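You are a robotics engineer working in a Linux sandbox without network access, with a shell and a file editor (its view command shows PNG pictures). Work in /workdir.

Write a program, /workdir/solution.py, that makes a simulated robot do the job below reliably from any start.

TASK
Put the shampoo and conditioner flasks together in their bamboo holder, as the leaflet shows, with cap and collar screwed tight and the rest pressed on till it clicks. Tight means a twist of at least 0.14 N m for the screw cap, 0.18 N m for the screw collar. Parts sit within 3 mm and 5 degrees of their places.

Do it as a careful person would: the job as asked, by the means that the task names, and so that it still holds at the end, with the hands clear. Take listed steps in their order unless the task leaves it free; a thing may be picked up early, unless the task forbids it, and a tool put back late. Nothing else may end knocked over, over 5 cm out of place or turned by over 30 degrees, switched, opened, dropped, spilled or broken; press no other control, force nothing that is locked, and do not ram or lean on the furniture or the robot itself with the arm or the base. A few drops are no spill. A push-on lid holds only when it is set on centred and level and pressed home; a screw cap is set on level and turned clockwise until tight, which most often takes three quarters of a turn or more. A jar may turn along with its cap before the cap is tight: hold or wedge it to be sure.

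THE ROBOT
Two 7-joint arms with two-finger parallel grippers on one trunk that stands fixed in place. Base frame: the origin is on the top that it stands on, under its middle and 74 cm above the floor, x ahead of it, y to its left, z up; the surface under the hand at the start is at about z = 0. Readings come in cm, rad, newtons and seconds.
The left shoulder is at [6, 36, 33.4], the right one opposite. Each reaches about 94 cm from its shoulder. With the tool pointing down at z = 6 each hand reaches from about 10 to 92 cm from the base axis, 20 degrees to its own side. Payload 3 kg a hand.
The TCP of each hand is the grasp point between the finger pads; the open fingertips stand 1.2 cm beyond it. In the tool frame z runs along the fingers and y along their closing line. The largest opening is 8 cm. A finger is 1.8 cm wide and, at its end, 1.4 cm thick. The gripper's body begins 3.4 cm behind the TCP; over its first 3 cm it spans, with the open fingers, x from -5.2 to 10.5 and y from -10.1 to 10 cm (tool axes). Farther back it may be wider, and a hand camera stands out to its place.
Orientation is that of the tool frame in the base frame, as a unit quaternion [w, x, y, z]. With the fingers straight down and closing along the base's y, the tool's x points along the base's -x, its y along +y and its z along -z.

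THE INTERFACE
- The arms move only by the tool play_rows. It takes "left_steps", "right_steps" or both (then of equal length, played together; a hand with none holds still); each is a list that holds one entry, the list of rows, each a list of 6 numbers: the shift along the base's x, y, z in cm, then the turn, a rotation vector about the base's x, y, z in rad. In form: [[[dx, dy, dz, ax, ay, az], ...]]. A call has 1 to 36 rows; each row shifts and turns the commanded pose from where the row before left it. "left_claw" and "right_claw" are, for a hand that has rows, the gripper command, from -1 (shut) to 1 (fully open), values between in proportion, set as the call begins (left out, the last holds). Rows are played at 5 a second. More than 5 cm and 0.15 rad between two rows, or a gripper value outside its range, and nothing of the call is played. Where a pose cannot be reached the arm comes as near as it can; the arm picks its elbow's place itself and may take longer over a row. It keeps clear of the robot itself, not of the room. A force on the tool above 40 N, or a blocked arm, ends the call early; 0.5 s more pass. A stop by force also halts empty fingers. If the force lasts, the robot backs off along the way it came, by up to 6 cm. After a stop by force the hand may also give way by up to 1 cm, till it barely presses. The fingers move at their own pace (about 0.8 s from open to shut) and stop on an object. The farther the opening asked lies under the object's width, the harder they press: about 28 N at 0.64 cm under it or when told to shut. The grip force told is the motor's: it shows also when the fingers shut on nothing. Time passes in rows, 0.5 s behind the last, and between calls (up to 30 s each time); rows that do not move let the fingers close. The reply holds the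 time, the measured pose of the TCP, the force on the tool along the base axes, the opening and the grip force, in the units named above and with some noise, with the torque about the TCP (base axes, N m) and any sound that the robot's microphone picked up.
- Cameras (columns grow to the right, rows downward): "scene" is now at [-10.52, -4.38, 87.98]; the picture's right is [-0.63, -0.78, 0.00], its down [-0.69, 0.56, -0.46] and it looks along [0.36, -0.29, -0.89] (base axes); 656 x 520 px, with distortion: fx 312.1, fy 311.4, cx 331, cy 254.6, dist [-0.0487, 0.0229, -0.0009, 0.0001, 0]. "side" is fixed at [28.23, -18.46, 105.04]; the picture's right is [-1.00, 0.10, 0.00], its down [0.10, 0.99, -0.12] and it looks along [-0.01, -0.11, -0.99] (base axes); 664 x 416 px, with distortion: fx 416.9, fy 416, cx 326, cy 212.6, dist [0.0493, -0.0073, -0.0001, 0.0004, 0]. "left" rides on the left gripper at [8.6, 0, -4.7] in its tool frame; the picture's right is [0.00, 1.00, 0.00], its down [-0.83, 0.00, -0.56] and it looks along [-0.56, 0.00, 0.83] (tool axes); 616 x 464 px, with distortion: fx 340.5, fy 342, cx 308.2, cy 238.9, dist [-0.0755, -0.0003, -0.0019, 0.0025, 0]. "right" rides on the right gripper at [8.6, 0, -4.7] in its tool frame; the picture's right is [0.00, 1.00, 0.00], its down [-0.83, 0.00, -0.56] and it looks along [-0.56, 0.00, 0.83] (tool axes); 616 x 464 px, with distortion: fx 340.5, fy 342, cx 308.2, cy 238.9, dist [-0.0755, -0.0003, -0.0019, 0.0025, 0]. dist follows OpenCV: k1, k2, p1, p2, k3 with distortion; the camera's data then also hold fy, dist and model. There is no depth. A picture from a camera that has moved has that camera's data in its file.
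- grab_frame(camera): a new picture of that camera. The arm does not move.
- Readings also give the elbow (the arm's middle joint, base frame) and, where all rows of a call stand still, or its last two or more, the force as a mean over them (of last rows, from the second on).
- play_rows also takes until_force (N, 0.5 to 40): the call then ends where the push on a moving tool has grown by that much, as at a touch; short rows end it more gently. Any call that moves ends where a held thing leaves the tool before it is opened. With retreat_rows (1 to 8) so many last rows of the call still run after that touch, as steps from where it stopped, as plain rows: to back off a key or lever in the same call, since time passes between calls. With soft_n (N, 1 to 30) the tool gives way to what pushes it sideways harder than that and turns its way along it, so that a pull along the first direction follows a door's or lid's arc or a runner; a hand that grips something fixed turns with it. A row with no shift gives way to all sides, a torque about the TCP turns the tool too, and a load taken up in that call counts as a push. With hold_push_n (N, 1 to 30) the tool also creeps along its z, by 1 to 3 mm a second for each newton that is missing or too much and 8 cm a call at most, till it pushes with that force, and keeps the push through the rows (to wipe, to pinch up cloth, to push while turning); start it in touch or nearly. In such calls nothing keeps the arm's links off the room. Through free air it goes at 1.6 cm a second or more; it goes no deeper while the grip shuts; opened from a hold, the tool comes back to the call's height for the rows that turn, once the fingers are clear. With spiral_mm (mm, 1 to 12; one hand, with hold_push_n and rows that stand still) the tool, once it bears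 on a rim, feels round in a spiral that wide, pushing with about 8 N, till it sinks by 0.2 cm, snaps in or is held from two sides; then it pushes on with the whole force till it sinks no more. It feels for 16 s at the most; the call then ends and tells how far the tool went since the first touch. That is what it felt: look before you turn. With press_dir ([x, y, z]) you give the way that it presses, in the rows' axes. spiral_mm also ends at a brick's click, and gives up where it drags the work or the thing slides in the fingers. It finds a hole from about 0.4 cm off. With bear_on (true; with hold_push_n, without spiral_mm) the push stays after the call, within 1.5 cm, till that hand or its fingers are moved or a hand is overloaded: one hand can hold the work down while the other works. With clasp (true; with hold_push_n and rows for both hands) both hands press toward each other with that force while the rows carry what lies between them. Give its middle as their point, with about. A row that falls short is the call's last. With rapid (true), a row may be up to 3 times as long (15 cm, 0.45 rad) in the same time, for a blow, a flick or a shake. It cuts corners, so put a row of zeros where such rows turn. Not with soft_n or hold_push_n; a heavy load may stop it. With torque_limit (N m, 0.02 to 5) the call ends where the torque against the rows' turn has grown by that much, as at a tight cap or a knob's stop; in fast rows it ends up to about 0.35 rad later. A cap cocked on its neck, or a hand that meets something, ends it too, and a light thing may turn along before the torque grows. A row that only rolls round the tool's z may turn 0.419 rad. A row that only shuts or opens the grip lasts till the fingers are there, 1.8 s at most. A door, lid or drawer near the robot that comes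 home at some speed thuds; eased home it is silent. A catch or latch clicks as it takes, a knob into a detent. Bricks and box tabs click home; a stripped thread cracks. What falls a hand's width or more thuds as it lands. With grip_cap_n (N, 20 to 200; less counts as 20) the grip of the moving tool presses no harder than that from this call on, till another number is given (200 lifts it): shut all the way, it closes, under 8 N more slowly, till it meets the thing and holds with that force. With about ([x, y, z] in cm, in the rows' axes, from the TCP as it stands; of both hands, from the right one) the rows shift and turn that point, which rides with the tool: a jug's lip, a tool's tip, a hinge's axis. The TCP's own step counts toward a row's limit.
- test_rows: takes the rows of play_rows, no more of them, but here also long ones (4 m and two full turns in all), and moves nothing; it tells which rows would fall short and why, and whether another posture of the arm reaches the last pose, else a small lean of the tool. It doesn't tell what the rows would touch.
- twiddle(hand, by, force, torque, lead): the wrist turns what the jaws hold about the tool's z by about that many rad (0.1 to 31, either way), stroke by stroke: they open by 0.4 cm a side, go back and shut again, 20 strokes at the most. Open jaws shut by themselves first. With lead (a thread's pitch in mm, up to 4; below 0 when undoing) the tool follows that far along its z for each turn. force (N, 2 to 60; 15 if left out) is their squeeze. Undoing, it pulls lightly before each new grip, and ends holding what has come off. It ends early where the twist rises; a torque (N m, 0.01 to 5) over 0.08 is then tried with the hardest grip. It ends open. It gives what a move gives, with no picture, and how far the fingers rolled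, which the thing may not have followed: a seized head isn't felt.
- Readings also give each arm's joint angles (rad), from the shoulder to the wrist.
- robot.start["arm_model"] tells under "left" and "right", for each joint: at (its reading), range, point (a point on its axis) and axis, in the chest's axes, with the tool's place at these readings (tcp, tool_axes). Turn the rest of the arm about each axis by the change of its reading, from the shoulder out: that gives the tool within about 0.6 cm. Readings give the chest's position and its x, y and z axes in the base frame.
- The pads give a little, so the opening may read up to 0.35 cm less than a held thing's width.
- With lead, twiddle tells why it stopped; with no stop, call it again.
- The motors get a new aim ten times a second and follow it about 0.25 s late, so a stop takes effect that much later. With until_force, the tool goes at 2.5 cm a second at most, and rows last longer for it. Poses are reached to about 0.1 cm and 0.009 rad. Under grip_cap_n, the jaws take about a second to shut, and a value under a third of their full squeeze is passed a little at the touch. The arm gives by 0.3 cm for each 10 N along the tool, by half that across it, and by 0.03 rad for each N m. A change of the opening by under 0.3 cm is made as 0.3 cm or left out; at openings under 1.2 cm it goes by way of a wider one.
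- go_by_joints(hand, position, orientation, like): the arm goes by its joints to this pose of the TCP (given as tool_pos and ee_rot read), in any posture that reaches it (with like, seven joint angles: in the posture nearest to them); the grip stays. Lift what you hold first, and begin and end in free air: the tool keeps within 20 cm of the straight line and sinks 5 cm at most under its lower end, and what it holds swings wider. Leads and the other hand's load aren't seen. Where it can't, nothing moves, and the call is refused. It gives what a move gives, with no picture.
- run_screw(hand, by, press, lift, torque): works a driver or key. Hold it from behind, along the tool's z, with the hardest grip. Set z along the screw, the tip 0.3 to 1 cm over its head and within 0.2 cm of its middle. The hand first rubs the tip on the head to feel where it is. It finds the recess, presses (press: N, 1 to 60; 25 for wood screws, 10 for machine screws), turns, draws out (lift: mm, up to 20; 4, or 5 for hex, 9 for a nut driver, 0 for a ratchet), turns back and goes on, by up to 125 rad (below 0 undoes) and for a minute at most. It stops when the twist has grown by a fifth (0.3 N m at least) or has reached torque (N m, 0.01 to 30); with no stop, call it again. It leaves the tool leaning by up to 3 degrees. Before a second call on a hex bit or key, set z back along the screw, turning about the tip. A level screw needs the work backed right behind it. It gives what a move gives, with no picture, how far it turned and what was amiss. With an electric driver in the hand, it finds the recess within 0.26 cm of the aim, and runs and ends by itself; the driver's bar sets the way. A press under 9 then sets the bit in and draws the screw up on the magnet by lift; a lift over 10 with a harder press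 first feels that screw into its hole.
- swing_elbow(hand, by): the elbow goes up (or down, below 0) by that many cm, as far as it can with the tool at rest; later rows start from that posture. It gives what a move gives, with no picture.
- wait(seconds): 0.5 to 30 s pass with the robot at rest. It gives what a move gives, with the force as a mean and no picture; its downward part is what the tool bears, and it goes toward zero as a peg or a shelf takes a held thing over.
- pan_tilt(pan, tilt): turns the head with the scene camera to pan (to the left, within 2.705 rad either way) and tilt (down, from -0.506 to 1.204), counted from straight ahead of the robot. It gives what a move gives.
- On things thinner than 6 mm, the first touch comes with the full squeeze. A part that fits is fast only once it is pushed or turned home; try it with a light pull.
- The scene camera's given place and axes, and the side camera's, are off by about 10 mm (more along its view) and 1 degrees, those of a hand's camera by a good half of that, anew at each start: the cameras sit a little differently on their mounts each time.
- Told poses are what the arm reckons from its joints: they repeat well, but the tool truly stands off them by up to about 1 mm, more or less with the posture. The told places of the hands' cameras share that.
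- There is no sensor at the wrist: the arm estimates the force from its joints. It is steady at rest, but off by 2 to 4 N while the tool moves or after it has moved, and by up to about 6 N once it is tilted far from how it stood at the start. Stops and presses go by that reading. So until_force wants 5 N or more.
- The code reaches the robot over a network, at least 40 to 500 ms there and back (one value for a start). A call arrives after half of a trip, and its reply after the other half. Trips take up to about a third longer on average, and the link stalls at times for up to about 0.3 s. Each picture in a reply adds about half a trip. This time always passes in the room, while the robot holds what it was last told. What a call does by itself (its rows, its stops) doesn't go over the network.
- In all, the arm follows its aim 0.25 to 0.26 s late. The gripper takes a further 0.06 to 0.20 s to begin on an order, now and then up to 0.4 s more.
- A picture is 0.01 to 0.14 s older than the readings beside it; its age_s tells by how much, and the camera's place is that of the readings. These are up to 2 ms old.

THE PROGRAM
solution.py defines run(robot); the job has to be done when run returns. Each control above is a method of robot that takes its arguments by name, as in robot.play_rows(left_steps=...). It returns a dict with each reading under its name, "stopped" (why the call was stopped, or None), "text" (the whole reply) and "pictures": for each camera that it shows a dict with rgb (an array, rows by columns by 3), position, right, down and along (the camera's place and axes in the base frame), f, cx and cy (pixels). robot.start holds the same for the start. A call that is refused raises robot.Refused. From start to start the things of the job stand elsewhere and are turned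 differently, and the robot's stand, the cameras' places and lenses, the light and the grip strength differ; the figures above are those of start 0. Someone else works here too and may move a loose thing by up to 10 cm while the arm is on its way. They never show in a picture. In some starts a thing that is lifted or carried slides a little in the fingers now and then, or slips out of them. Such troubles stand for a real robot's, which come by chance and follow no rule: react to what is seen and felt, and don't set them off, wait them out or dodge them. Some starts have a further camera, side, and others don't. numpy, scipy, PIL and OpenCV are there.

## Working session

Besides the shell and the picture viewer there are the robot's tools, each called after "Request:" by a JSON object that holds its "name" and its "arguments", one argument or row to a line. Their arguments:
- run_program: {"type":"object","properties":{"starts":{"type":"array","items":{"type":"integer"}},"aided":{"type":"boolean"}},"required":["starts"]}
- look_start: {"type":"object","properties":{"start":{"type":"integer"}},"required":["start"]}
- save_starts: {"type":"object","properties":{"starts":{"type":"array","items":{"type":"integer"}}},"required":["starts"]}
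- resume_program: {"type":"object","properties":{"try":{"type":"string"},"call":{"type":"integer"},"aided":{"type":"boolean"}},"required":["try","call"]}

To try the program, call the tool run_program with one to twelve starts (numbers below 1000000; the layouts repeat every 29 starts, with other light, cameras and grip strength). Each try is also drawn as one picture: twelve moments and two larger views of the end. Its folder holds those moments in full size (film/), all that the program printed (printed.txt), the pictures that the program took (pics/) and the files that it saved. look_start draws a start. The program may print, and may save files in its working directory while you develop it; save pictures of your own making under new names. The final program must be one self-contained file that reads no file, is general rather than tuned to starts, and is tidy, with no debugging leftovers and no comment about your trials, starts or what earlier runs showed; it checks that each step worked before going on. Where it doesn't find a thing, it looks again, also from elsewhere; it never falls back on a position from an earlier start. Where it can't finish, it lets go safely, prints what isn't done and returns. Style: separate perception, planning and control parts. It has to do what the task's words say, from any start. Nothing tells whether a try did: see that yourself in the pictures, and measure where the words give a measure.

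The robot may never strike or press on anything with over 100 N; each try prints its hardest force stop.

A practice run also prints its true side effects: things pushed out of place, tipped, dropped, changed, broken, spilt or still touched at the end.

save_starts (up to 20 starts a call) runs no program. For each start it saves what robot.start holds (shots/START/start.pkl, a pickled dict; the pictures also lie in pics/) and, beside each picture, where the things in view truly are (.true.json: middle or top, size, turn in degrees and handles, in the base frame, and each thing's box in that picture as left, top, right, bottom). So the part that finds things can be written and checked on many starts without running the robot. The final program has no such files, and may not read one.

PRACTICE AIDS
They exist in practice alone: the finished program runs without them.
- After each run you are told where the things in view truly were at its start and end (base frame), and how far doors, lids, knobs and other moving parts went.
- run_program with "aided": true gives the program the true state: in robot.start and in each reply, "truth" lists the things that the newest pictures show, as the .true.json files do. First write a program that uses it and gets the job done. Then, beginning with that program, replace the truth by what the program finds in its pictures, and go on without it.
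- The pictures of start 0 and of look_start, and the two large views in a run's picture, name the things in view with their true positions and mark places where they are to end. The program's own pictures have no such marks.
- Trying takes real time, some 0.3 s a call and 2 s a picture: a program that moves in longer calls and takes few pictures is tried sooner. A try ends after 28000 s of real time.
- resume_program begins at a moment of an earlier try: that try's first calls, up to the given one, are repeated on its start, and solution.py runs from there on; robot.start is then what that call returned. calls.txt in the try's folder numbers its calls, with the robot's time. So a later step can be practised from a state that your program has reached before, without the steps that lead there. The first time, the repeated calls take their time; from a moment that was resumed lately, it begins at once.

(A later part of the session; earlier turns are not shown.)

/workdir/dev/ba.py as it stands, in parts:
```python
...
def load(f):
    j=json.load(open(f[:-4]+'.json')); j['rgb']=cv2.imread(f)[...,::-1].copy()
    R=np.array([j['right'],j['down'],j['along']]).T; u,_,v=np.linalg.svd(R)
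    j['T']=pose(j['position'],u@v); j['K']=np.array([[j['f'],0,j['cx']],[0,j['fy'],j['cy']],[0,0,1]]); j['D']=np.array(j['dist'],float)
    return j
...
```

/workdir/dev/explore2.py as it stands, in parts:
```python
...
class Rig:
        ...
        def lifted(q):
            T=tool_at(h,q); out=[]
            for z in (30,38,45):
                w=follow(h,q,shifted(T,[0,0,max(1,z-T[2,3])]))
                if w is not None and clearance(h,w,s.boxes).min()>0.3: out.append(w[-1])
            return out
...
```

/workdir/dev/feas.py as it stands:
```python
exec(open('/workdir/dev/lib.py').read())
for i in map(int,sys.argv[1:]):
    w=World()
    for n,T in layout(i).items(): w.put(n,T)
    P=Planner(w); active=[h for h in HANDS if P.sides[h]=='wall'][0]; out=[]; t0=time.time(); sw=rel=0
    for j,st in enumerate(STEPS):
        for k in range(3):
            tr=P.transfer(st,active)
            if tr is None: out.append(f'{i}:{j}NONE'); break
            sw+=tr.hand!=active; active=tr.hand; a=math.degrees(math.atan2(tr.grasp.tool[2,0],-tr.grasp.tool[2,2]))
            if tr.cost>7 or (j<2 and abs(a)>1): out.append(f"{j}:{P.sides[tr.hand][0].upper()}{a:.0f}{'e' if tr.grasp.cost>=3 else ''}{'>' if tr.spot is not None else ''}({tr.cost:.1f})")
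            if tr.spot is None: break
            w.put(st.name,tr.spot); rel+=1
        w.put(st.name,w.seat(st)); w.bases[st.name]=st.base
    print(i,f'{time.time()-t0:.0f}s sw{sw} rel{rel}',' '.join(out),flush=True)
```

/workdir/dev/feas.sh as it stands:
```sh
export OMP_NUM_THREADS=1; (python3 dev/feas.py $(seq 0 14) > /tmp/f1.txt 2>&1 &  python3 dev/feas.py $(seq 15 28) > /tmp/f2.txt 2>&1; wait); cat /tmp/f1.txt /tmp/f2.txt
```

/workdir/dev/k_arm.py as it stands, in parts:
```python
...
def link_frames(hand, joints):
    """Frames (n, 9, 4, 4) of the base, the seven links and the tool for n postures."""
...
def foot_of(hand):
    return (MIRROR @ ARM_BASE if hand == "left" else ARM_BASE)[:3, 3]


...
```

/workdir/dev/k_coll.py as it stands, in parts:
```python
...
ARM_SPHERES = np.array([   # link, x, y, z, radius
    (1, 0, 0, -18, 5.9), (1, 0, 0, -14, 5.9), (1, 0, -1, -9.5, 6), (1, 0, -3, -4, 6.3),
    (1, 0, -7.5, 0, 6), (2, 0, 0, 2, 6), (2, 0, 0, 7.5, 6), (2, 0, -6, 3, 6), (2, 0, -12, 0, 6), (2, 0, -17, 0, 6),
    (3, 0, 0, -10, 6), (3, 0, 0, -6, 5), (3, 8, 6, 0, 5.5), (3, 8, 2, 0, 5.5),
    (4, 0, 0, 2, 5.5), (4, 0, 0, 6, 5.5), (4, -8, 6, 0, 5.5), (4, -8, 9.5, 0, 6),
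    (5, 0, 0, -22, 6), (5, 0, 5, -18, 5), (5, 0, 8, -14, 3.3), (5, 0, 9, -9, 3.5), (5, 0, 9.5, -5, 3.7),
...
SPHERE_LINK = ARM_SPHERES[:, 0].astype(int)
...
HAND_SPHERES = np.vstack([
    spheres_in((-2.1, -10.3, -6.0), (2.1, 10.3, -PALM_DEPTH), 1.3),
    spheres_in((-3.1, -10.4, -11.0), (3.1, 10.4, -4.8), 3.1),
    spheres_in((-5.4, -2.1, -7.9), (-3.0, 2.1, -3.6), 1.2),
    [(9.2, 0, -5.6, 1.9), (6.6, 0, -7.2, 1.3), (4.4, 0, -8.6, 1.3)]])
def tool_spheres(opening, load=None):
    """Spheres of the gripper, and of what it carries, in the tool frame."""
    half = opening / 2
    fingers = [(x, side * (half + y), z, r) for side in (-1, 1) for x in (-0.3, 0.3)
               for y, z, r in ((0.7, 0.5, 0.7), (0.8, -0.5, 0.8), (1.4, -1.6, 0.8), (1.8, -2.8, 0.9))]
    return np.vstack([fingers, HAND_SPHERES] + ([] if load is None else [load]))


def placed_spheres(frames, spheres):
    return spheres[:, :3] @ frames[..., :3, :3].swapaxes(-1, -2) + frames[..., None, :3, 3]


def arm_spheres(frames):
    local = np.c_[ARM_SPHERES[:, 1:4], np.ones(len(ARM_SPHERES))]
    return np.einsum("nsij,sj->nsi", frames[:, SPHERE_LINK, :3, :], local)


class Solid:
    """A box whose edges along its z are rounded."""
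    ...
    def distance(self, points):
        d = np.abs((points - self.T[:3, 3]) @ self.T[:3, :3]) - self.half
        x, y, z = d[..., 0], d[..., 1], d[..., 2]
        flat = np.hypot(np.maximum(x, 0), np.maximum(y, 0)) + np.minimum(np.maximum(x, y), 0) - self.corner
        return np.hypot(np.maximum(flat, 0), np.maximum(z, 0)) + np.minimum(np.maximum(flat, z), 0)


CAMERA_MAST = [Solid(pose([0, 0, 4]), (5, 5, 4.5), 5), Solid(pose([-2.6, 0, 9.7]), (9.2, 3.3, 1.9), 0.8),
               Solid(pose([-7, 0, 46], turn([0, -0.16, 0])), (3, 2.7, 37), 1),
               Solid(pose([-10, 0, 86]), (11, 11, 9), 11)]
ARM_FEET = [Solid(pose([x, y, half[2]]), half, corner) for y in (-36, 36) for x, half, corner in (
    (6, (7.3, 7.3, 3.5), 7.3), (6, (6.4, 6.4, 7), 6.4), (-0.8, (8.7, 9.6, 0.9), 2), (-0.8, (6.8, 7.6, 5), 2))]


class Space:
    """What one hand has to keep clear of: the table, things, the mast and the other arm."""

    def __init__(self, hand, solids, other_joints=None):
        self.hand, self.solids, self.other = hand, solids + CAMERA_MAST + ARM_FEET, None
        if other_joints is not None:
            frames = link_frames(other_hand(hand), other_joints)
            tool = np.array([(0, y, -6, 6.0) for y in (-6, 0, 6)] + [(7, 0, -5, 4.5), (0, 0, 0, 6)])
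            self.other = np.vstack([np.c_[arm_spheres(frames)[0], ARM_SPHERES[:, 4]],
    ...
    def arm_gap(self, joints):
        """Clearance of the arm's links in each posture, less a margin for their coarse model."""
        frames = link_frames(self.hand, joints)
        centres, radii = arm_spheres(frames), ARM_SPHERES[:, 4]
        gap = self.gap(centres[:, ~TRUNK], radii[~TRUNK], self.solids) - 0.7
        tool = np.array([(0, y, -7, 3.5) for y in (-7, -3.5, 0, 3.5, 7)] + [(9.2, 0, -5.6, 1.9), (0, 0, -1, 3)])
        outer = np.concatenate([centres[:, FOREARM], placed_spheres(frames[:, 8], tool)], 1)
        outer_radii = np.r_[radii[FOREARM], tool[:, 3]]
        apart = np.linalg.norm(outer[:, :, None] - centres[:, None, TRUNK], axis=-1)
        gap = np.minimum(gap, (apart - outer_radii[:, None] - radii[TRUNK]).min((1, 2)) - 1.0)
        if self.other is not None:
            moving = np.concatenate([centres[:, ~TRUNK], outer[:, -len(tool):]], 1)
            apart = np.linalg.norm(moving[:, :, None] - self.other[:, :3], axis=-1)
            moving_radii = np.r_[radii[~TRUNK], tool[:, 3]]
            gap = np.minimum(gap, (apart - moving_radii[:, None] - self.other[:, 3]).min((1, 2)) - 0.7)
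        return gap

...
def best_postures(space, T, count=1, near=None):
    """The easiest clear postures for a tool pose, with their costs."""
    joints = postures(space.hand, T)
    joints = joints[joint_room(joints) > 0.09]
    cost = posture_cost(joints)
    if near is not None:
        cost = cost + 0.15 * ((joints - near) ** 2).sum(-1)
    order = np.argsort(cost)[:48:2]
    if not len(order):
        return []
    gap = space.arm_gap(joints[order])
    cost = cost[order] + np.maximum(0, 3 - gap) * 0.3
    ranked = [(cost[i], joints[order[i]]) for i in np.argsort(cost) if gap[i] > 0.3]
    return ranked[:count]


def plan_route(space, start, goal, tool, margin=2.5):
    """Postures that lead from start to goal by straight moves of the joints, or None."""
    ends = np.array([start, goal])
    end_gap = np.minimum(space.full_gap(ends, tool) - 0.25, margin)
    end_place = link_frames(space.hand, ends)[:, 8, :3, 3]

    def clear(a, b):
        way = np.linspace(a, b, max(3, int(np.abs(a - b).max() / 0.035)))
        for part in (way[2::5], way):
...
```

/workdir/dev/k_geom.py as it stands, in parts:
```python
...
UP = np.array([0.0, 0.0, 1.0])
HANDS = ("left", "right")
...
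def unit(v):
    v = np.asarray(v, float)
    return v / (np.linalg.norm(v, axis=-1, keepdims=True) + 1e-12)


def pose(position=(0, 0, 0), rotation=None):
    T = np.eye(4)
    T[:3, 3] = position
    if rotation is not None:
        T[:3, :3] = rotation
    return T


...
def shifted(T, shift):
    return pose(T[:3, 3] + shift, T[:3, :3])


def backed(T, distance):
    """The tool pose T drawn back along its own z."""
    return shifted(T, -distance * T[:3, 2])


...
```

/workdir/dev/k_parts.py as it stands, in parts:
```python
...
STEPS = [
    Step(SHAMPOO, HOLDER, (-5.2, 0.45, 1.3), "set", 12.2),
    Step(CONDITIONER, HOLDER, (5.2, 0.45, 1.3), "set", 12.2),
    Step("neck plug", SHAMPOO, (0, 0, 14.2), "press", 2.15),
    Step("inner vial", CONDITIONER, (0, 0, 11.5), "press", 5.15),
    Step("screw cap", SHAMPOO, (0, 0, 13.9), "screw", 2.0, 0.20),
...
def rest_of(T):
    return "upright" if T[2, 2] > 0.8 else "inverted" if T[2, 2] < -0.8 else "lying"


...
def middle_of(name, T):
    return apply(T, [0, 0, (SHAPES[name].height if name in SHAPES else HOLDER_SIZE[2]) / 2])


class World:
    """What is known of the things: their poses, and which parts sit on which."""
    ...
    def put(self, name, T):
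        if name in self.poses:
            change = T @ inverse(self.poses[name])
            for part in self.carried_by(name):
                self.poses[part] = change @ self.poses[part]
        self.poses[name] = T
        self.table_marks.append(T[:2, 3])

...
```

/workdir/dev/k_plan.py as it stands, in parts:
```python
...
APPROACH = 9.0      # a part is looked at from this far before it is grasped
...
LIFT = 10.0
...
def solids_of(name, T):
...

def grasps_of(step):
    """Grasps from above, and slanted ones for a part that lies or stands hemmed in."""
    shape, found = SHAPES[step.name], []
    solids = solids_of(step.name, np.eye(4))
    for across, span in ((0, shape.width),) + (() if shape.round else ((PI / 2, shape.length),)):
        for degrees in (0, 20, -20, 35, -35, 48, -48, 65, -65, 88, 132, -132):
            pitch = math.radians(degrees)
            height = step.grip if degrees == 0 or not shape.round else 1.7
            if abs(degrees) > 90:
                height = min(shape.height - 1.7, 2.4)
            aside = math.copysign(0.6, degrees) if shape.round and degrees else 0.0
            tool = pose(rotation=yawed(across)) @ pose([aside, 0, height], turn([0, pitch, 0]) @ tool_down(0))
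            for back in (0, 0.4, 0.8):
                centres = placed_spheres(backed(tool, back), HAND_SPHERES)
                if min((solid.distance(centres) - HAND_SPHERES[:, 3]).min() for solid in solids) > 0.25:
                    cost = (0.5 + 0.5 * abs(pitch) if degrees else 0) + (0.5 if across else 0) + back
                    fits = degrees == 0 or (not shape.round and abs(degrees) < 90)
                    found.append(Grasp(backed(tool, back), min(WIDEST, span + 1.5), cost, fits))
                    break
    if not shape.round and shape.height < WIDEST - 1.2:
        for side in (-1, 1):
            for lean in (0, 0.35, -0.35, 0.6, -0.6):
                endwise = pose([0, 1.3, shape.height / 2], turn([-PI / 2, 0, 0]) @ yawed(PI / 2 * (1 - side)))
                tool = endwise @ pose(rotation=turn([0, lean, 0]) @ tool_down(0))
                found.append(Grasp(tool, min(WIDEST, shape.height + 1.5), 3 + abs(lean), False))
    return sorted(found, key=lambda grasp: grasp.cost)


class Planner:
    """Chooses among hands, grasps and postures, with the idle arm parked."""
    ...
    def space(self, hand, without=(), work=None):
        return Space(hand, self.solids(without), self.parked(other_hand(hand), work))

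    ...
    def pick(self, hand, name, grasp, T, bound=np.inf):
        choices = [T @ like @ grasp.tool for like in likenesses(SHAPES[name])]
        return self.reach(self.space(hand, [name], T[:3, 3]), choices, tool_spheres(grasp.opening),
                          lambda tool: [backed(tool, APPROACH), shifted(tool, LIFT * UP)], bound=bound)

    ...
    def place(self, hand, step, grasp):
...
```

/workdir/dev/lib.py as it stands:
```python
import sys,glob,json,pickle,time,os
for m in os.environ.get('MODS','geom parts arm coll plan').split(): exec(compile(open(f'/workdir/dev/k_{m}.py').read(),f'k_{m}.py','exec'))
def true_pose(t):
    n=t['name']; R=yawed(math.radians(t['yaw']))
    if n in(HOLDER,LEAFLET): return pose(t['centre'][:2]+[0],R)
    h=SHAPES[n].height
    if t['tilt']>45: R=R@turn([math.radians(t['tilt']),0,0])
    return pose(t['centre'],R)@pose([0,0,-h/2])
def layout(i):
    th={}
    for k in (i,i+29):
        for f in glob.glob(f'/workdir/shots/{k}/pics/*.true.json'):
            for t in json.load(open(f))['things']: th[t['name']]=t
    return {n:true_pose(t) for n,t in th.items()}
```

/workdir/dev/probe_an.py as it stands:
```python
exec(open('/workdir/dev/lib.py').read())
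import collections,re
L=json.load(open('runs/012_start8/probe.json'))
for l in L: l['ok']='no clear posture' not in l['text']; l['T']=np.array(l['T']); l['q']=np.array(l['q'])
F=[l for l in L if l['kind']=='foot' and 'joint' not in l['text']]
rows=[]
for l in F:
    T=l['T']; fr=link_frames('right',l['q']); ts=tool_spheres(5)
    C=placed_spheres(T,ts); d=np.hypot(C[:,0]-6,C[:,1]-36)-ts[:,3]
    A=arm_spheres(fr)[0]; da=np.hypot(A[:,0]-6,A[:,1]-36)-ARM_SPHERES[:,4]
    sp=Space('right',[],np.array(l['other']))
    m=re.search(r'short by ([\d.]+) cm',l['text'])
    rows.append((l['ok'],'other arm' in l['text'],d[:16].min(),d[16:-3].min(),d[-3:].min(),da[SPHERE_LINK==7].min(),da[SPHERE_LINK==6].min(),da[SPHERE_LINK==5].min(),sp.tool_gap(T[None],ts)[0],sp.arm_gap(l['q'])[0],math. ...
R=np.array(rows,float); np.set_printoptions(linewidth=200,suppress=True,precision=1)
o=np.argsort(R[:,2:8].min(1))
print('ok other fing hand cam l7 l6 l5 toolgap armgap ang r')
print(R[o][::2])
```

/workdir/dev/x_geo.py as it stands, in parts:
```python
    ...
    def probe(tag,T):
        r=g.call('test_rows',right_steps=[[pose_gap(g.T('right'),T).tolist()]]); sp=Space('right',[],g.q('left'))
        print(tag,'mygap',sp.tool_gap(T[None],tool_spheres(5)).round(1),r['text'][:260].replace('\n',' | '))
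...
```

```bash
cd /workdir; sed -i 's/np.set_printoptions(linewidth=200/np.set_printoptions(threshold=100000,linewidth=200/' dev/probe_an.py; python3 dev/probe_an.py
```

```text
ok other fing hand cam l7 l6 l5 toolgap armgap ang r
[[   0.     0.    10.3    6.2   17.1    8.7   13.3   13.9   -0.2    1.3  -74.5   14.9]
 [   0.     1.    11.2    6.5   13.8   11.4   11.5   16.8   -0.1    1.   -61.7   16.2]
 [   0.     0.     8.7    6.6   16.1   10.7   12.1    8.4   -0.     1.2   16.5   12.3]
 [   0.     0.     8.     6.8   16.3   10.7   15.    16.1   -0.2    2.1  -89.7   11.6]
 [   0.     1.    13.1   10.3    8.8   11.7   11.3    6.9    1.5    0.6   -1.3   16.5]
 [   0.     1.    13.    10.7    7.    10.9   11.    15.8    0.6    2.4  -36.6   15.7]
 [   0.     0.    12.5    7.    16.2   13.3   14.7   10.9   -0.1    2.5  -85.2   18.1]
 [   0.     1.    13.1    9.3   19.    12.5   12.1    7.1    2.3    1.     2.3   17.3]
 [   0.     0.     9.9    7.2    9.7    9.7   13.3   15.     0.3    1.9   -2.7   13.7]
 [   0.     0.    10.9    7.3   13.    11.9   11.5   12.1   -0.     2.6  -13.9   15.2]
 [   0.     0.    10.7   10.2    7.3   12.6   14.3    9.3    0.9    2.   -38.5   13.5]
 [   0.     0.    10.2   12.9    7.3   16.5   15.9   13.3    0.9    0.8  -61.7   11.6]
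 [   0.     1.    11.2    7.4   12.4   10.    14.3   13.1    0.5    2.3    6.8   15.5]
 [   0.     0.    12.4    7.5   18.3   13.8   14.7   20.6    0.1    1.4  -81.8   17.4]
 [   1.     0.    15.1   10.3   18.1   13.    13.9    7.6    2.4    1.3   14.    20. ]
 [   0.     0.    13.2    7.6   16.3   12.8   12.6    9.1    0.7    2.3   11.3   18.5]
 [   0.     0.    12.2    7.9   13.2   12.2   12.1   11.6    0.9    2.2  -31.7   17. ]
 [   0.     0.    10.5    7.9   17.2   11.4   13.4   16.1    1.5    4.5  -56.4   11.5]
 [   0.     0.    11.8    8.    18.8   13.8   15.    15.1    0.7    3.5  -25.1   16.2]
 [   0.     1.    13.9    8.8   18.1   10.8    9.     8.1    2.4    0.3  -43.8   18.6]
 [   0.     0.     9.8    8.1   17.2   11.4   13.5   20.5    0.9    0.8  -69.4   11.8]
 [   0.     0.    13.6    8.2   14.4   12.2   11.3   18.5    1.2    0.4  -92.8   18.8]
 [   0.     0.    13.     8.2   19.1   14.5   15.4   24.1    0.9    0.7  -72.7   17.9]
 [   0.     0.    18.3   16.2    8.2   14.5   14.2   10.5    1.     4.   -23.6   19.3]
 [   0.     0.    18.2   16.2    8.3   14.5   14.2    9.6    1.1    3.3  -16.4   19.3]
 [   0.     0.    15.2   13.     8.3   13.    13.1   21.8    1.3    3.6  -66.1   17.8]
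 [   0.     0.    12.9    8.5   19.5   10.9   15.8   18.5    1.4    3.2  -93.    17.6]
 [   0.     0.    12.5    8.7   18.5    9.3   12.2   21.3    1.8    1.8  -88.5   16.9]
 [   0.     0.    11.9    8.7   13.4   13.4   19.4   23.3    1.1    1.3  -61.4   15.9]
 [   0.     1.    14.7    9.9   18.6    9.1    8.7   18.1    3.5    0.6  -78.6   18.9]
 [   0.     0.    11.1    8.8   18.1   12.3   14.3   16.4    1.7    5.2  -52.6   12.4]
 [   1.     0.    14.2   11.7   20.9   15.1   16.7    8.9    2.2    0.8    5.    15.2]
 [   0.     0.     9.2   10.3    8.9   15.7   16.7   11.     0.5    2.4 -106.3   12.4]
 [   1.     0.    12.7   10.3   12.7   14.2   15.5    8.9    2.4    1.6   19.3   16.4]
 [   1.     0.    13.9   10.6   19.8   13.    12.7    9.     2.8    2.6  -18.3   17.8]
 [   0.     0.    14.8    9.7   12.4    9.1   10.     9.7    2.2    2.   -45.    19.5]
 [   0.     0.    14.3    9.2   18.2   10.9   16.7   14.     2.     3.8   15.    19.5]
 [   1.     0.    14.3   11.8   19.7   12.2   12.     9.3    4.2    2.2  -19.9   17. ]
 [   0.     0.    13.     9.3   17.8   10.     9.9   18.2    1.2    1.4 -106.7   14.8]
 [   0.     0.    12.4    9.4   19.6   11.9   15.9   18.3    2.1    4.5  -81.2   16.3]
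 [   0.     0.    11.4   11.8    9.4   16.2   19.    12.7    2.4    3.4  -55.3   14.4]
 [   0.     0.    11.5    9.5   18.7   12.9   14.7   10.5    2.9    3.4    7.5   13.1]
 [   0.     0.    14.     9.5   18.    10.1   10.2   19.3    2.2    2.7  -86.7   14.9]
 [   0.     0.    12.7    9.5   19.9   12.1   16.1   17.4    2.4    4.2  -77.5   16.6]
 [   0.     0.    16.6   14.3    9.6   14.4   14.4   18.4    2.4    5.4  -29.8   19.2]
 [   0.     0.    14.4    9.6   20.5   15.9   16.6   10.9    2.5    4.4   -4.9   19.3]
 [   0.     0.    12.3    9.7   11.    14.2   15.7   12.     2.4    4.8  -53.3   15.8]
 [   1.     0.    11.7   14.3    9.7   18.4   21.2   14.9    1.1    3.5  -55.    13.8]
 [   1.     0.    11.1   10.6    9.9   14.5   18.4   23.     2.     3.8  -68.8   14.4]
 [   0.     0.    10.1    9.9   18.8   13.7   17.6   18.8    0.9    4.7  -80.4   13.3]
 [   1.     0.    12.7   11.    10.1   13.4   16.4   20.6    2.7    3.   -50.    15.8]
 [   1.     0.    12.3   10.1   12.2   14.1   18.8   23.6    1.7    2.3  -76.8   16. ]
 [   1.     0.    13.5   10.2   18.6   10.9   11.    20.     3.     1.2  -86.1   15.7]
 [   1.     0.    12.4   10.3   19.8   12.7   15.9   16.5    2.2    5.2  -69.8   15.7]
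 [   1.     0.    12.9   10.3   19.6   13.7   15.6   13.6    3.6    6.8  -40.8   13.8]
 [   1.     0.    11.9   11.3   10.6   15.2   19.3   26.5    3.8    4.2  -49.4   15.2]
 [   1.     0.    13.5   10.7   14.7   15.4   15.    14.9    2.5    6.5  -16.    17.4]
 [   1.     0.    14.5   10.7   20.4   11.4   14.    23.1    2.8    2.8  -81.3   18.7]
 [   1.     0.    12.1   10.8   20.6   14.7   19.1   12.9    0.9    5.7  -48.9   15.6]
 [   1.     0.    12.7   10.9   20.1   14.3   16.2   24.     2.2    2.2  -82.6   14.6]
 [   1.     0.    11.7   11.    20.2   15.9   19.    23.     0.9    3.3  -97.7   13. ]
 [   1.     0.    13.2   15.9   11.    19.9   21.3   15.8    2.5    4.5  -20.5   15.1]
 [   1.     0.    14.5   12.7   21.9   16.1   17.9   11.1    2.2    4.8  -25.7   16.4]
 [   1.     0.    15.4   11.4   22.2   17.3   18.4   15.8    3.6    6.   -22.8   19.8]
 [   1.     0.    12.8   14.8   11.4   19.5   20.8   15.3    2.5    4.6   15.4   15.4]
 [   1.     0.    13.    15.2   11.5   19.8   20.2   15.4    2.5    2.8  -86.6   15.5]
 [   0.     0.    14.8   11.7   22.    16.8   18.3   26.1    1.1    0.7 -102.7   18.5]
 [   1.     0.    15.9   12.7   11.8   13.3   14.7   17.9    4.2    6.3  -50.2   19.5]
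 [   1.     0.    12.7   11.9   20.3   14.1   16.5   18.5    2.2    3.1  -83.2   15.5]
 [   1.     0.    13.7   15.8   12.2   20.5   24.4   18.4    1.1    5.9  -29.3   16.2]
 [   1.     0.    15.7   12.3   20.7   12.9   13.    16.7    4.2    6.3  -52.4   17.7]
 [   1.     0.    14.3   12.3   21.7   14.7   17.8   15.3    3.6    6.5  -58.7   17.5]
 [   1.     0.    15.8   12.7   23.1   15.3   19.2   18.     2.7    3.9  -83.    19.6]
 [   1.     0.    13.7   14.4   13.    19.3   20.8   15.5    1.1    6.1   11.    16.7]
 [   1.     0.    14.2   14.4   23.1   18.9   20.    13.1    0.9    4.9   -5.6   16.6]
 [   1.     0.    17.6   13.1   21.7   13.8   13.8   16.7    2.8    6.8  -49.1   18.6]
 [   1.     0.    16.4   19.    13.2   22.6   26.6   22.1    2.5    6.7  -47.1   17.5]
 [   1.     0.    18.    19.9   13.3   22.4   24.6   17.4    2.4    7.2  -32.6   19.6]
 [   1.     0.    14.6   15.7   13.7   21.3   24.9   18.1    1.1    6.1  -35.3   17.5]
 [   1.     0.    15.4   14.1   22.9   16.5   19.    15.3    3.6    8.1  -49.9   18.2]
 [   1.     0.    15.5   14.2   23.1   16.6   19.2   16.9    3.6    8.2  -59.9   18.4]
 [   1.     0.    15.7   14.6   23.3   17.4   19.4   17.3    2.2    9.4  -57.9   18.2]
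 [   1.     0.    16.8   14.8   24.1   18.2   20.1   26.9    1.9    2.   -97.2   18.4]
 [   1.     0.    16.4   15.8   25.    20.8   24.    21.4    0.9    9.2  -54.9   17.9]
 [   1.     0.    16.7   16.7   16.3   23.1   26.7   19.8    1.1    6.1  -48.8   19.9]]
```

```bash
cd /workdir; cat > dev/probe_an2.py <<'E'
exec(open('/workdir/dev/lib.py').read())
import collections,re
L=json.load(open('runs/012_start8/probe.json'))
np.set_printoptions(threshold=100000,linewidth=200,suppress=True,precision=1)
for l in L: l['ok']='no clear posture' not in l['text']; l['T']=np.array(l['T']); l['q']=np.array(l['q'])
for kind in ('mast','own'):
  rows=[]
  for l in [l for l in L if l['kind']==kind]:
    T=l['T']; fr=link_frames('right',l['q']); ts=tool_spheres(5)
    C=placed_spheres(T,ts); A=arm_spheres(fr)[0]
    sp=Space('right',[],np.array(l['other']))
    if kind=='mast':
        f=lambda P,r:np.min([s.distance(P)-r for s in CAMERA_MAST],0)
    else: f=lambda P,r:np.hypot(P[:,0]-6,P[:,1]+36)-r
    d=f(C,ts[:,3]); da=f(A,ARM_SPHERES[:,4])
    rows.append((l['ok'],'every' in l['text'],'joint' in l['text'],d[:16].min(),d[16:-3].min(),d[-3:].min(),da[SPHERE_LINK==7].min(),da[SPHERE_LINK==6].min(),da[SPHERE_LINK==5].min(),sp.arm_gap(l['q'])[0],l['q'][3],math.hypot(T[0,3]-(6 if kind=='own' else 0),T[1,3]+(36 if kind=='own' else 0))))
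  R=np.array(rows,float); o=np.argsort(R[:,3:9].min(1))
  print('ok every joint fing hand cam l7 l6 l5 armgap q4 r'); print(R[o][R[o][:,1]==0]); print('every:'); print(R[o][R[o][:,1]==1][:8])
E
python3 dev/probe_an2.py
```

```text
ok every joint fing hand cam l7 l6 l5 armgap q4 r
[[ 0.   0.   0.  -0.1  0.  -0.3  3.3  5.6  8.3  2.6  2.7  8.2]
 [ 1.   0.   0.   3.9  1.9 -0.1  3.9  5.7  8.7  3.2  2.7 12.6]
 [ 1.   0.   1.   2.2 -0.1  9.6  6.   6.5  9.8  5.3  2.8 11.2]
 [ 1.   0.   1.   1.7 -0.   9.1  5.5  6.1  9.8  4.8  2.8 10.3]
 [ 1.   0.   0.   3.1  0.2  9.4  4.1  8.6  3.3  2.6  2.3 10.8]
 [ 0.   0.   0.   0.7  0.2  7.5  3.9  5.8  8.4  3.2  2.7  9.3]
 [ 0.   0.   0.   0.4  1.   0.8  6.1  9.8  3.7  3.   2.1  9.1]
 [ 1.   0.   0.   3.9  0.5  2.7  3.   6.8 11.6  2.3  2.7 13.4]
 [ 0.   0.   0.   0.5  1.3  0.7  5.3 10.1  5.9  4.6  2.2  9. ]
 [ 1.   0.   0.   3.8  1.4  0.6  3.4  5.8  8.3  2.7  2.7 12.8]
 [ 0.   0.   0.   4.2  0.7  5.1  8.9 10.2  2.   1.   2.  14. ]
 [ 1.   0.   0.   4.5  0.7 10.   4.8  9.1  4.4  3.7  2.3 10.6]
 [ 1.   0.   0.   3.9  1.5  1.   3.5  6.9 10.9  2.8  2.6 12.9]
 [ 1.   0.   0.   5.2  1.1  9.6  3.8  5.1  2.3  1.6  2.4 11.7]
 [ 1.   0.   0.   7.   2.6 11.1  5.   6.6  1.1  0.4  2.4 13.4]
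 [ 1.   0.   0.   3.9  1.2 11.2  5.4 10.   2.9  2.2  2.2 12.9]
 [ 1.   0.   0.   5.7  7.5  1.3 10.4 11.2  4.7  2.4  2.  12.9]
 [ 1.   0.   0.   4.4  1.8 10.3  4.3  5.9  1.3  0.6  2.3 12.9]
 [ 1.   0.   0.   4.7  1.4  2.   4.   7.1 11.5  3.3  2.7 13.9]
 [ 1.   0.   0.   4.   1.6  3.1  7.7 10.7  3.3  2.6  2.1 12.8]
 [ 1.   0.   1.   4.5  2.2  1.8  6.9 10.7 14.3  2.9  2.9 13.1]
 [ 1.   0.   1.   3.   1.9 10.5  6.7 11.5 16.9  2.5  2.9  8.7]
 [ 1.   0.   1.   3.1  2.  10.5  6.9  5.   7.7  4.3  2.8 11.3]
 [ 1.   0.   0.   3.3  2.4 11.3  7.5  8.5  3.7  3.   2.2  9.1]
 [ 1.   0.   0.   5.1  2.6 11.   5.8  9.9  4.7  4.   2.3 13.1]
 [ 1.   0.   0.   5.3  6.7  2.7 10.6 15.2 17.4  6.9  2.8 13. ]
 [ 1.   0.   1.   5.9  2.8 11.5  5.9  6.1 10.5  4.1  2.8 13.2]
 [ 1.   0.   0.   4.5  3.2 11.4  6.6 11.   3.6  2.9  2.3 13.9]
 [ 1.   0.   1.   3.9  3.3 11.4  7.6  3.9  5.6  3.2  2.9 11.8]]
every:
[[ 1.   1.   0.   3.1 -0.2  6.9  1.3  6.2 10.9  0.6  2.7 11.5]
 [ 1.   1.   0.   3.1 -0.1  7.5  2.1  5.9  2.9  1.4  2.5 12.1]
 [ 1.   1.   0.   3.9  0.   4.1  6.5  9.1  1.1  0.4  2.2 13.5]
 [ 1.   1.   0.   2.4  0.9  0.   3.   7.5  3.2  2.3  2.5  9.7]
 [ 1.   1.   0.   3.1  0.1  4.1  4.5 10.1 15.9  3.8  2.8 13.2]
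 [ 1.   1.   0.   4.5  4.6  0.2  7.3 10.2 11.2  6.6  2.7 12.1]
 [ 1.   1.   0.   3.9  1.8  0.2  3.6  7.8  3.4  2.7  2.6 13.4]
 [ 1.   1.   0.   0.9  0.4  0.3  3.9  8.5 10.5  3.2  2.6  9.7]]
ok every joint fing hand cam l7 l6 l5 armgap q4 r
[[ 0.   0.   0.  13.5  8.  18.1  8.  12.  13.4  0.9  2.9 18.8]
 [ 0.   0.   1.  14.3  8.2 14.6 12.  11.6  9.3  2.2  2.9 19.8]
 [ 0.   0.   0.  13.2  8.5 15.1 13.3 13.3 17.1  2.5  2.9 18.1]
 [ 0.   0.   0.  16.9 10.1 19.3  9.1 12.6 21.7  2.   2.8 22.5]
 [ 0.   0.   0.  14.6  9.5 18.5 16.  17.6 24.5  3.6  2.6 20.1]
 [ 0.   0.   1.  15.1  9.6 16.5 14.  13.5 11.9  3.3  2.9 20.4]
 [ 1.   0.   1.  15.7 10.6 20.8 16.6 17.1 16.3  5.3  2.7 20.9]
 [ 1.   0.   1.  16.5 11.  21.1 15.7 15.4 17.7  4.6  2.8 21.9]
 [ 1.   0.   1.  16.8 11.3 21.3 11.6 16.1 14.6  4.5  2.8 22.2]
 [ 1.   0.   1.  14.9 11.4 14.7 14.  18.3 19.4  6.2  2.7 18.9]
 [ 1.   0.   0.  16.8 11.8 22.2 13.3 18.6 23.8  6.2  2.7 22. ]
 [ 1.   0.   1.  17.  12.  20.  12.8 17.3 21.1  5.7  2.8 22.2]
 [ 1.   0.   1.  17.  12.8 16.5 13.5 16.8 19.8  6.5  2.8 21.6]
 [ 1.   0.   0.  18.4 12.9 19.4 13.  16.6 21.8  5.7  2.8 23.7]
 [ 1.   0.   1.  19.8 14.3 24.4 18.5 17.8 18.6  5.9  2.8 25.1]
 [ 1.   0.   1.  25.5 21.8 15.1 18.1 14.4 19.9  2.9  2.9 27.6]
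 [ 1.   0.   1.  24.3 19.7 27.  17.9 14.5 18.2  3.6  2.8 27.2]
 [ 1.   0.   1.  20.4 15.1 18.2 17.7 16.  18.   8.   2.8 25.3]
 [ 1.   0.   0.  22.9 16.8 26.1 15.7 16.9 21.3  7.1  2.8 28.2]
 [ 1.   0.   0.  19.5 16.4 25.3 18.1 18.1 18.9  8.9  2.8 22.9]
 [ 1.   0.   0.  20.4 16.9 16.8 19.5 19.4 22.2  9.8  2.7 24.3]
 [ 1.   0.   1.  22.6 17.5 26.9 19.3 17.3 18.2  7.9  2.8 27.3]
 [ 1.   0.   1.  25.2 23.2 32.5 26.7 21.1 17.4  7.7  2.9 26.9]
 [ 1.   0.   0.  24.8 23.6 32.4 26.7 21.3 18.8  8.1  2.8 27.3]
 [ 1.   0.   0.  29.2 27.5 36.7 30.9 25.1 20.3  9.5  2.7 31.2]
 [ 1.   0.   0.  29.7 27.6 36.9 31.  25.1 21.2  9.4  2.7 31.2]
 [ 1.   0.   0.  29.2 29.3 38.2 33.9 30.5 24.1  9.2  2.6 31.5]]
every:
[[ 1.   1.   0.  14.8 10.3 21.4 17.5 19.4 20.   5.3  2.6 19.5]
 [ 1.   1.   0.  14.  10.4 15.3 17.4 19.7 26.7  5.9  2.6 18.2]
 [ 1.   1.   0.  14.8 13.2 15.2 20.4 19.9 14.6  6.1  2.9 18.4]
 [ 1.   1.   0.  25.6 20.4 29.7 26.1 22.6 14.3  6.3  2.8 30.9]
 [ 1.   1.   0.  18.8 14.6 21.1 22.4 21.4 14.7  6.   2.8 23.4]
 [ 1.   1.   0.  18.9 15.2 25.9 17.6 22.2 25.5  6.6  2.6 23.1]
 [ 1.   1.   0.  30.3 27.3 35.6 27.9 22.2 15.4  5.2  2.8 32.7]
 [ 1.   1.   0.  20.8 15.5 24.9 16.3 21.4 19.3  9.2  2.6 26.1]]
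```

```bash
cd /workdir; python3 - <<'E'
import re
p='dev/k_coll.py'; s=open(p).read()
a=s.index('ARM_FEET = ['); b=s.index('class Space')
s=s[:a]+'''ARM_FEET = [Solid(pose([x, y, half[2]]), half, corner) for y in (-36, 36) for x, half, corner in (
    (6, (9.8, 9.8, 10), 9.8), (-0.8, (8.7, 9.6, 0.9), 2), (-0.8, (8, 9, 5.5), 3))]


'''+s[b:]
s=s.replace("- self.other[:, 3]).min((1, 2)) - 0.7)","- self.other[:, 3]).min((1, 2)) - 2.5)")
old=s[s.index("    order = np.argsort(cost)[:48:2]"):s.index("def plan_route")]
s=s.replace(old,'''    order = np.argsort(cost)
    for batch in (order[:48:2], order[48::4]):
        if len(batch):
            gap = space.arm_gap(joints[batch])
            total = cost[batch] + np.maximum(0, 3 - gap) * 0.3
            ranked = [(total[i], joints[batch[i]]) for i in np.argsort(total) if gap[i] > 0.3]
            if ranked:
                return ranked[:count]
    return []


''')
open(p,'w').write(s)
p='dev/k_plan.py'; s=open(p).read()
s=s.replace("(0, 20, -20, 35, -35, 48, -48, 65, -65, 88, 132, -132)","(0, 20, -20, 35, -35, 48, -48, 65, -65, 88, -88, 110, -110, 132, -132, 150, -150)")
s=s.replace("for lean in (0, 0.35, -0.35, 0.6, -0.6):","for lean in (0, 0.35, -0.35, 0.6, -0.6, 0.85, -0.85):")
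s=s.replace("lambda tool: [backed(tool, APPROACH), shifted(tool, LIFT * UP)], bound=bound)","lambda tool: [backed(tool, APPROACH), lifted(tool)], bound=bound)")
s=s.replace('''def grasps_of(step):''','''def lifted(tool):
    """Where the tool goes with a part that it has taken: up, and partly back the way it came."""
    return shifted(tool, LIFT * unit(UP - tool[:3, 2]))


def grasps_of(step):''')
open(p,'w').write(s)
E
time bash dev/feas.sh
```

```text
0 17s sw4 rel3 1:W-20(2.9) 0:5NONE 8:R88>(10.3)
1 12s sw4 rel1 0:W-20(1.0) 1:R48(2.6) 1:3NONE
2 24s sw3 rel1 0:R48(2.6) 1:R48(4.2) 2:3NONE 2:5NONE 2:6NONE
3 15s sw9 rel3 0:R48(2.6) 7:R110>(9.1) 8:W-110>(7.7)
4 10s sw1 rel1 0:W-35(2.0) 1:W20(2.0)
5 16s sw6 rel4 0:W-20(1.6) 1:R65(3.7) 2:W48>(10.5) 8:R110>(7.6)
6 15s sw6 rel2 
7 16s sw6 rel3 0:W-35(1.3) 1:W35(4.3) 7:W49e>(8.1)
8 12s sw3 rel2 1:W20(1.3) 8:6NONE 8:8NONE
9 26s sw4 rel4 1:W-35(2.1) 9:4NONE
10 20s sw6 rel3 0:W20(1.1) 1:R48(2.8) 10:4NONE
11 35s sw1 rel0 0:R65(3.6) 1:R88(2.2) 11:2NONE 11:3NONE 11:4NONE 11:5NONE 11:6NONE
12 14s sw5 rel3 1:W20(1.1) 7:W9e>(8.7) 8:R49e>(9.4)
13 10s sw1 rel1 0:W-20(1.7) 1:W35(2.2) 8:R-88>(7.5) 13:9NONE
14 7s sw4 rel1 1:W-20(1.5) 7:W88>(9.1)
15 9s sw2 rel1 0:W20(0.9) 15:6NONE 15:7NONE 15:9NONE
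16 8s sw8 rel1 0:W-20(1.7) 1:R35(2.2) 3:R35>(7.1)
17 15s sw6 rel2 8:R88>(9.5)
18 14s sw3 rel2 1:W20(1.9) 7:R110>(9.2)
19 9s sw4 rel2 1:R48(2.6)
20 10s sw5 rel1 0:W-20(1.2) 1:W35(1.6) 8:W-88>(8.0)
21 19s sw5 rel3 0:W20(1.3) 1:W-20(1.6) 8:W0e>(7.6)
22 4s sw5 rel0 1:W20(3.7)
23 8s sw5 rel1 1:W-20(2.9) 7:W-65>(7.2) 23:9NONE
24 8s sw4 rel1 
25 21s sw6 rel4 1:R48(2.4) 7:W110>(8.8)
26 10s sw1 rel2 7:R110>(9.6)
27 12s sw7 rel2 1:W-20(2.7)
28 12s sw3 rel2 28:0NONE 1:W20(2.1)
real	4m10.675s
user	6m41.220s
sys	0m4.261s
```

```bash
cd /workdir; cat > dev/why.py <<'E'
exec(open('/workdir/dev/lib.py').read())
for a in sys.argv[1:]:
    i,k=map(int,a.split(':')); w=World()
    for n,T in layout(i).items(): w.put(n,T)
    P=Planner(w); st=STEPS[k]; T=w.poses[st.name]; m=middle_of(st.name,T)
    def anypick(): return [(P.sides[h][0],round(math.degrees(math.atan2(g.tool[2,0],-g.tool[2,2])))) for h in HANDS for g in grasps_of(st) if P.pick(h,st.name,g,T)][:5]
    early=anypick()
    for s in STEPS[:k]: w.put(s.name,w.seat(s)); w.bases[s.name]=s.base
    near=sorted((round(min(float(s.distance(m)) for s in solids_of(n,X)),1),n) for n,X in w.poses.items() if n!=st.name)[:3]
    seat=w.seat(st)[:3,3]
    print(a,st.name,m.round(1),rest_of(T),'feet',{P.sides[h]:round(float(np.linalg.norm((m-foot_of(h))[:2])),1) for h in HANDS},near,'\n   early',early,'now',anypick(),'seat r',{P.sides[h]:round(float(np.linalg.norm((seat-foot_of(h))[:2])),1) for h in HANDS},'place',[P.sides[h] for h in HANDS if P.place(h,st,grasps_of(st)[0])])
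E
OMP_NUM_THREADS=1 python3 dev/why.py 0:5 1:3 2:3 8:6 8:8 9:4 10:4 13:9 15:6 15:7 15:9 23:9 28:0
```

```text
0:5 nozzle insert [ 20.3 -31.1   1. ] upright feet {'wall': 68.6, 'room': 15.1} [(8.7, 'flask holder'), (9.9, 'tall flask top'), (11.9, 'shampoo flask')] 
   early [] now [] seat r {'wall': 67.4, 'room': 29.8} place ['wall']
1:3 inner vial [  7.2 -24.3   2.4] upright feet {'wall': 60.3, 'room': 11.8} [(17.1, 'flask holder'), (17.2, 'screw cap'), (18.7, 'short flask top')] 
   early [] now [] seat r {'wall': 62.5, 'room': 28.2} place ['wall']
2:3 inner vial [17.2 19.2  2.4] upright feet {'room': 20.2, 'wall': 56.3} [(11.8, 'nozzle insert'), (17.8, 'tall flask top'), (19.5, 'screw collar')] 
   early [('w', 0)] now [('r', 20), ('r', -20), ('r', 35), ('r', 48), ('w', 0)] seat r {'room': 20.5, 'wall': 80.9} place []
8:6 screw collar [9.4 0.4 0.9] upright feet {'room': 35.8, 'wall': 36.6} [(13.8, 'flask holder'), (15.8, 'conditioner flask'), (15.9, 'tall flask top')] 
   early [] now [] seat r {'room': 30.7, 'wall': 51.4} place ['wall']
8:8 tall flask top [ 1.1 18.9  2.1] lying feet {'room': 17.8, 'wall': 55.1} [(18.0, 'flask holder'), (22.0, 'conditioner flask'), (25.6, 'inner vial')] 
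   early [] now [] seat r {'room': 30.7, 'wall': 51.4} place ['wall']
9:4 screw cap [ 7.5 -2.5  1.2] upright feet {'wall': 38.5, 'room': 33.5} [(13.2, 'oval compartment'), (26.2, 'flask holder'), (26.3, 'leaflet')] 
   early [] now [] seat r {'wall': 73.0, 'room': 35.5} place ['wall', 'room']
10:4 screw cap [  3.2 -23.3   1.2] upright feet {'wall': 59.4, 'room': 13.0} [(12.2, 'oval compartment'), (20.0, 'flask holder'), (23.9, 'shampoo flask')] 
   early [] now [] seat r {'wall': 58.2, 'room': 29.7} place ['wall']
13:9 short flask top [20.7 27.1  1.2] upright feet {'room': 17.2, 'wall': 64.8} [(6.6, 'flask holder'), (9.5, 'conditioner flask'), (13.1, 'shampoo flask')] 
   early [('w', 0)] now [] seat r {'room': 32.1, 'wall': 70.3} place ['room', 'wall']
15:6 screw collar [ 18.4 -39.2   0.9] upright feet {'wall': 76.2, 'room': 12.8} [(10.3, 'short flask top'), (13.2, 'oval compartment'), (17.3, 'flask holder')] 
   early [] now [] seat r {'wall': 58.4, 'room': 28.8} place ['wall']
15:7 oval compartment [ 11.  -23.6   2.1] lying feet {'wall': 59.8, 'room': 13.4} [(7.3, 'short flask top'), (11.5, 'flask holder'), (14.4, 'shampoo flask')] 
   early [] now [] seat r {'wall': 48.9, 'room': 29.7} place ['wall']
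15:9 short flask top [ 20.7 -25.8   1.2] upright feet {'wall': 63.5, 'room': 17.9} [(6.1, 'flask holder'), (8.9, 'conditioner flask'), (12.3, 'shampoo flask')] 
   early [('w', 0)] now [] seat r {'wall': 48.9, 'room': 29.7} place ['wall']
23:9 short flask top [ 18.3 -30.4   1.2] upright feet {'wall': 67.5, 'room': 13.5} [(15.6, 'flask holder'), (17.8, 'shampoo flask'), (18.1, 'conditioner flask')] 
   early [] now [] seat r {'wall': 60.7, 'room': 33.4} place ['wall', 'room']
28:0 shampoo flask [ 24.5 -32.2   2. ] lying feet {'wall': 70.7, 'room': 18.9} [(3.3, 'conditioner flask'), (3.5, 'screw collar'), (5.2, 'flask holder')] 
   early [] now [] seat r {'wall': 61.5, 'room': 38.1} place ['wall', 'room']
```

```bash
cd /workdir; cat > dev/probe_an3.py <<'E'
exec(open('/workdir/dev/lib.py').read())
import collections,re
L=json.load(open('runs/012_start8/probe.json'))
np.set_printoptions(threshold=100000,linewidth=200,suppress=True,precision=1)
for l in L: l['ok']='no clear posture' not in l['text']; l['T']=np.array(l['T']); l['q']=np.array(l['q'])
n=0
rows=[]
for l in L:
    if l['kind']!='foot': continue
    m=re.search(r"short: row 3 \(row 3: the arm would meet the robot's body; short by ([\d.]+) cm and ([\d.]+) rad",l['text'])
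    if not m: continue
    if n<3: print(l['text']); n+=1
    T=backed(l['T'],float(m[1]))
    # foot axis in tool frame at a few heights
    ts=tool_spheres(5); C=placed_spheres(T,ts); d=np.hypot(C[:,0]-6,C[:,1]-36)-ts[:,3]
    boss=np.r_[np.zeros(16,bool),(HAND_SPHERES[:,0]<-3.5)]; body=~boss; body[:16]=False; body[-3:]=False
    u=T[:3,:3].T@unit(np.array([6,36,0])-T[:3,3]*[1,1,0])
    k=d.argmin()
    rows.append((float(m[1]),float(m[2])*10,d[:16].min(),d[body].min(),d[boss].min(),d[-3:].min(),*(u*10),C[k,2]))
R=np.array(rows); print('short rad*10 fing body boss cam dir(tool)*10 z'); print(R[np.argsort(R[:,6])])
E
python3 dev/probe_an3.py
```

```text
right hand would fall short: row 3 (row 3: the arm would meet the robot's body; short by 3.1 cm and 0.0 rad; no clear posture reaches the last pose from here; it does with the tool turned by [0.244, -0.035, -0.087] rad about the base axes)
right hand would fall short: row 3 (row 3: the arm would meet the robot's body; short by 1.3 cm and 0.0 rad; no clear posture reaches the last pose from here; it does with the tool turned by [0.07, 0.244, 0.0] rad about the base axes)
right hand would fall short: row 3 (row 3: the arm would meet the robot's body; short by 7.5 cm and 0.0 rad; no clear posture reaches the last pose from here; it does with the tool turned by [0.436, 0.279, 0.0] rad about the base axes)
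short rad*10 fing body boss cam dir(tool)*10 z
[[  7.5   0.   11.9   9.6   7.3  15.8 -10.   -0.3   0.   17.6]
 [  8.9   0.   14.   11.8   9.5  18.  -10.   -0.6   0.   17.6]
 [  8.7   0.   13.   11.1   9.3  17.8  -9.6  -2.8   0.   17.4]
 [  2.4   0.   12.8  13.2  10.2  19.4  -9.4   0.3   3.4  10.2]
 [  6.2   0.   12.6  13.1  10.1  19.4  -9.4   0.8   3.4  15.2]
 [  4.2   0.   12.6  13.2  10.2  19.6  -9.3   1.4   3.4  11.9]
 [  1.7   0.   12.1  12.8  10.   19.3  -9.1   2.4   3.3  10.9]
 [  6.2   0.   11.9  12.6  10.1  19.3  -8.9   3.2   3.2  15.2]
 [  3.1   0.   12.   12.6  10.2  19.4  -8.8   3.6   3.2  12.3]
 [  6.    0.   11.7  12.1  10.1  19.2  -8.6  -4.1   3.1  15. ]
 [  3.2   0.   11.3  11.4  10.2  18.9  -8.    5.2   2.9  11. ]
 [  1.8   0.   10.6  12.2  10.7  19.6  -7.4  -4.5   5.    4.6]
 [  8.7   0.   11.1   9.6  10.8  18.5  -6.6   7.1   2.4  16.3]
 [  3.4   0.   11.9  10.2  11.6  19.3  -6.6  -7.2   2.4  11.3]
 [  1.5   0.   10.8  10.8  11.5  19.6  -6.   -6.9   4.1   4.4]
 [  6.6   0.   10.8  10.7  11.6  19.6  -5.9   7.    4.   13.2]
 [  6.7   0.   10.8  10.6  11.6  19.6  -5.8  -7.1   4.   13.3]
 [  8.4   0.   12.5   8.7  12.9  18.5  -5.8  -8.2   0.   19.7]
 [  2.8   0.   13.1  10.2  13.6  20.4  -5.4  -8.2   2.    9.3]
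 [  7.5   0.   13.9   9.8  14.6  19.8  -5.3   8.5   0.   18.8]
 [  2.2   0.   13.2  10.2  13.8  20.4  -5.2  -8.3   1.9  10.2]
 [  7.7   0.   13.5  10.2  14.3  20.6  -4.9   8.6   1.8  13.9]
 [  9.1   0.   12.    8.7  13.1  19.2  -4.5  -8.8   1.6  16.6]
 [  8.4   0.   13.2   8.8  14.6  19.1  -4.4  -9.    0.   19.7]
 [  3.1   0.   14.   10.3  15.3  21.   -4.2  -9.    1.5   9.6]
 [  7.4   0.   14.1  10.2  15.6  21.   -3.9  -9.1   1.4  15. ]
 [  8.    0.   14.3   9.6  16.2  20.   -3.4  -9.4   0.   16.1]
 [  2.4   0.   14.3  10.2  16.1  21.1  -3.3   9.3   1.2  10.3]
 [  3.2   0.   14.7  10.1  17.   21.   -2.3   9.7   0.8  11.1]
 [  7.9   0.   14.8  10.2  19.4  17.6   1.2  -9.9   0.8  14.3]
 [  1.8   0.   14.1  10.2  19.   16.2   1.6  -9.7   1.7   7.1]
 [  6.6   0.   14.1  10.3  19.3  15.5   2.7   9.4   1.9  13.2]
 [  5.2   0.   12.7  10.3  18.2  13.7   3.   -9.    3.1   9.5]
 [  8.3   0.   13.9   9.4  18.9  15.    4.3   9.    0.   16.4]
 [  8.4   0.   12.2   7.9  17.4  13.2   4.6   8.9   0.   19.7]
 [  0.4   0.   10.8  11.8  17.5  10.3   5.2  -6.7   5.3  14.2]
 [  2.5   0.   10.7  12.1  17.4  10.    5.4   6.4   5.5  15.6]
 [  1.3   0.   12.6  10.1  18.3  11.1   5.8   7.8   2.1   7.9]
 [  8.4   0.   12.1  10.   17.8  10.2   6.2  -7.6   2.2  16. ]
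 [  1.3   0.   12.1  12.5  18.6   9.9   6.5   6.1   4.5  12.9]
 [  2.4   0.   11.9  14.7  18.3   9.    6.9  -1.4   7.1  15.6]
 [  4.6   0.   12.3  13.6  18.9   9.3   7.2   4.9   4.9  15.6]
 [  4.4   0.   11.4  11.2  17.4   7.4   7.8   5.6   2.8  15.9]
 [  5.8   0.   12.5  12.2  18.5   8.3   7.8   5.5   2.9  15.9]
 [  2.    0.   14.4  16.3  20.5   9.3   8.2   1.    5.6  14.9]
 [  3.7   0.   16.2  16.8  22.1   9.9   9.    2.9   3.3  13.9]
 [  7.    0.   15.2  13.   20.2   8.3   9.    4.3   0.   16. ]
 [  7.6   0.   16.6  14.3  21.6   9.6   9.1  -4.2   0.   15.2]
 [  8.4   0.   18.2  16.2  22.3   8.3  10.    0.9   0.   16. ]
 [  8.4   0.   18.3  16.2  22.3   8.2  10.    0.5   0.   16. ]]
```

```bash
cd /workdir; python3 - <<'E'
p='dev/k_coll.py'; s=open(p).read()
s=s.replace("(6, (9.8, 9.8, 10), 9.8)","(6, (9.85, 9.85, 8), 9.85)").replace("- self.other[:, 3]).min((1, 2)) - 2.5)","- self.other[:, 3]).min((1, 2)) - 1.3)")
open(p,'w').write(s)
p='dev/k_plan.py'; s=open(p).read()
s=s.replace("or not shape.round else 1.7","or not shape.round else max(1.7, 0.6 * shape.height)")
s=s.replace("(0, 20, -20, 35, -35, 48, -48, 65,","(0, 15, -15, 27, -27, 38, -38, 48, -48, 65,")
open(p,'w').write(s)
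E
OMP_NUM_THREADS=1 python3 dev/why.py 0:5 1:3 8:6 8:8 9:4 10:4 15:6 15:7 23:9 | grep early | cut -c1-150
```

```text
   early [('w', -15), ('r', -15)] now [('w', -15), ('r', -15)] seat r {'wall': 67.4, 'room': 29.8} place ['wall']
   early [] now [] seat r {'wall': 62.5, 'room': 28.2} place ['wall']
   early [] now [('r', -27), ('w', -27)] seat r {'room': 30.7, 'wall': 51.4} place ['wall']
   early [] now [] seat r {'room': 30.7, 'wall': 51.4} place ['wall']
   early [] now [] seat r {'wall': 73.0, 'room': 35.5} place ['wall', 'room']
   early [('w', -27)] now [('w', -27)] seat r {'wall': 58.2, 'room': 29.7} place ['wall']
   early [('w', -27)] now [('w', -27)] seat r {'wall': 58.4, 'room': 28.8} place ['wall']
   early [] now [] seat r {'wall': 48.9, 'room': 29.7} place ['wall']
   early [('w', -27)] now [('w', -27)] seat r {'wall': 60.7, 'room': 33.4} place ['wall', 'room']
```

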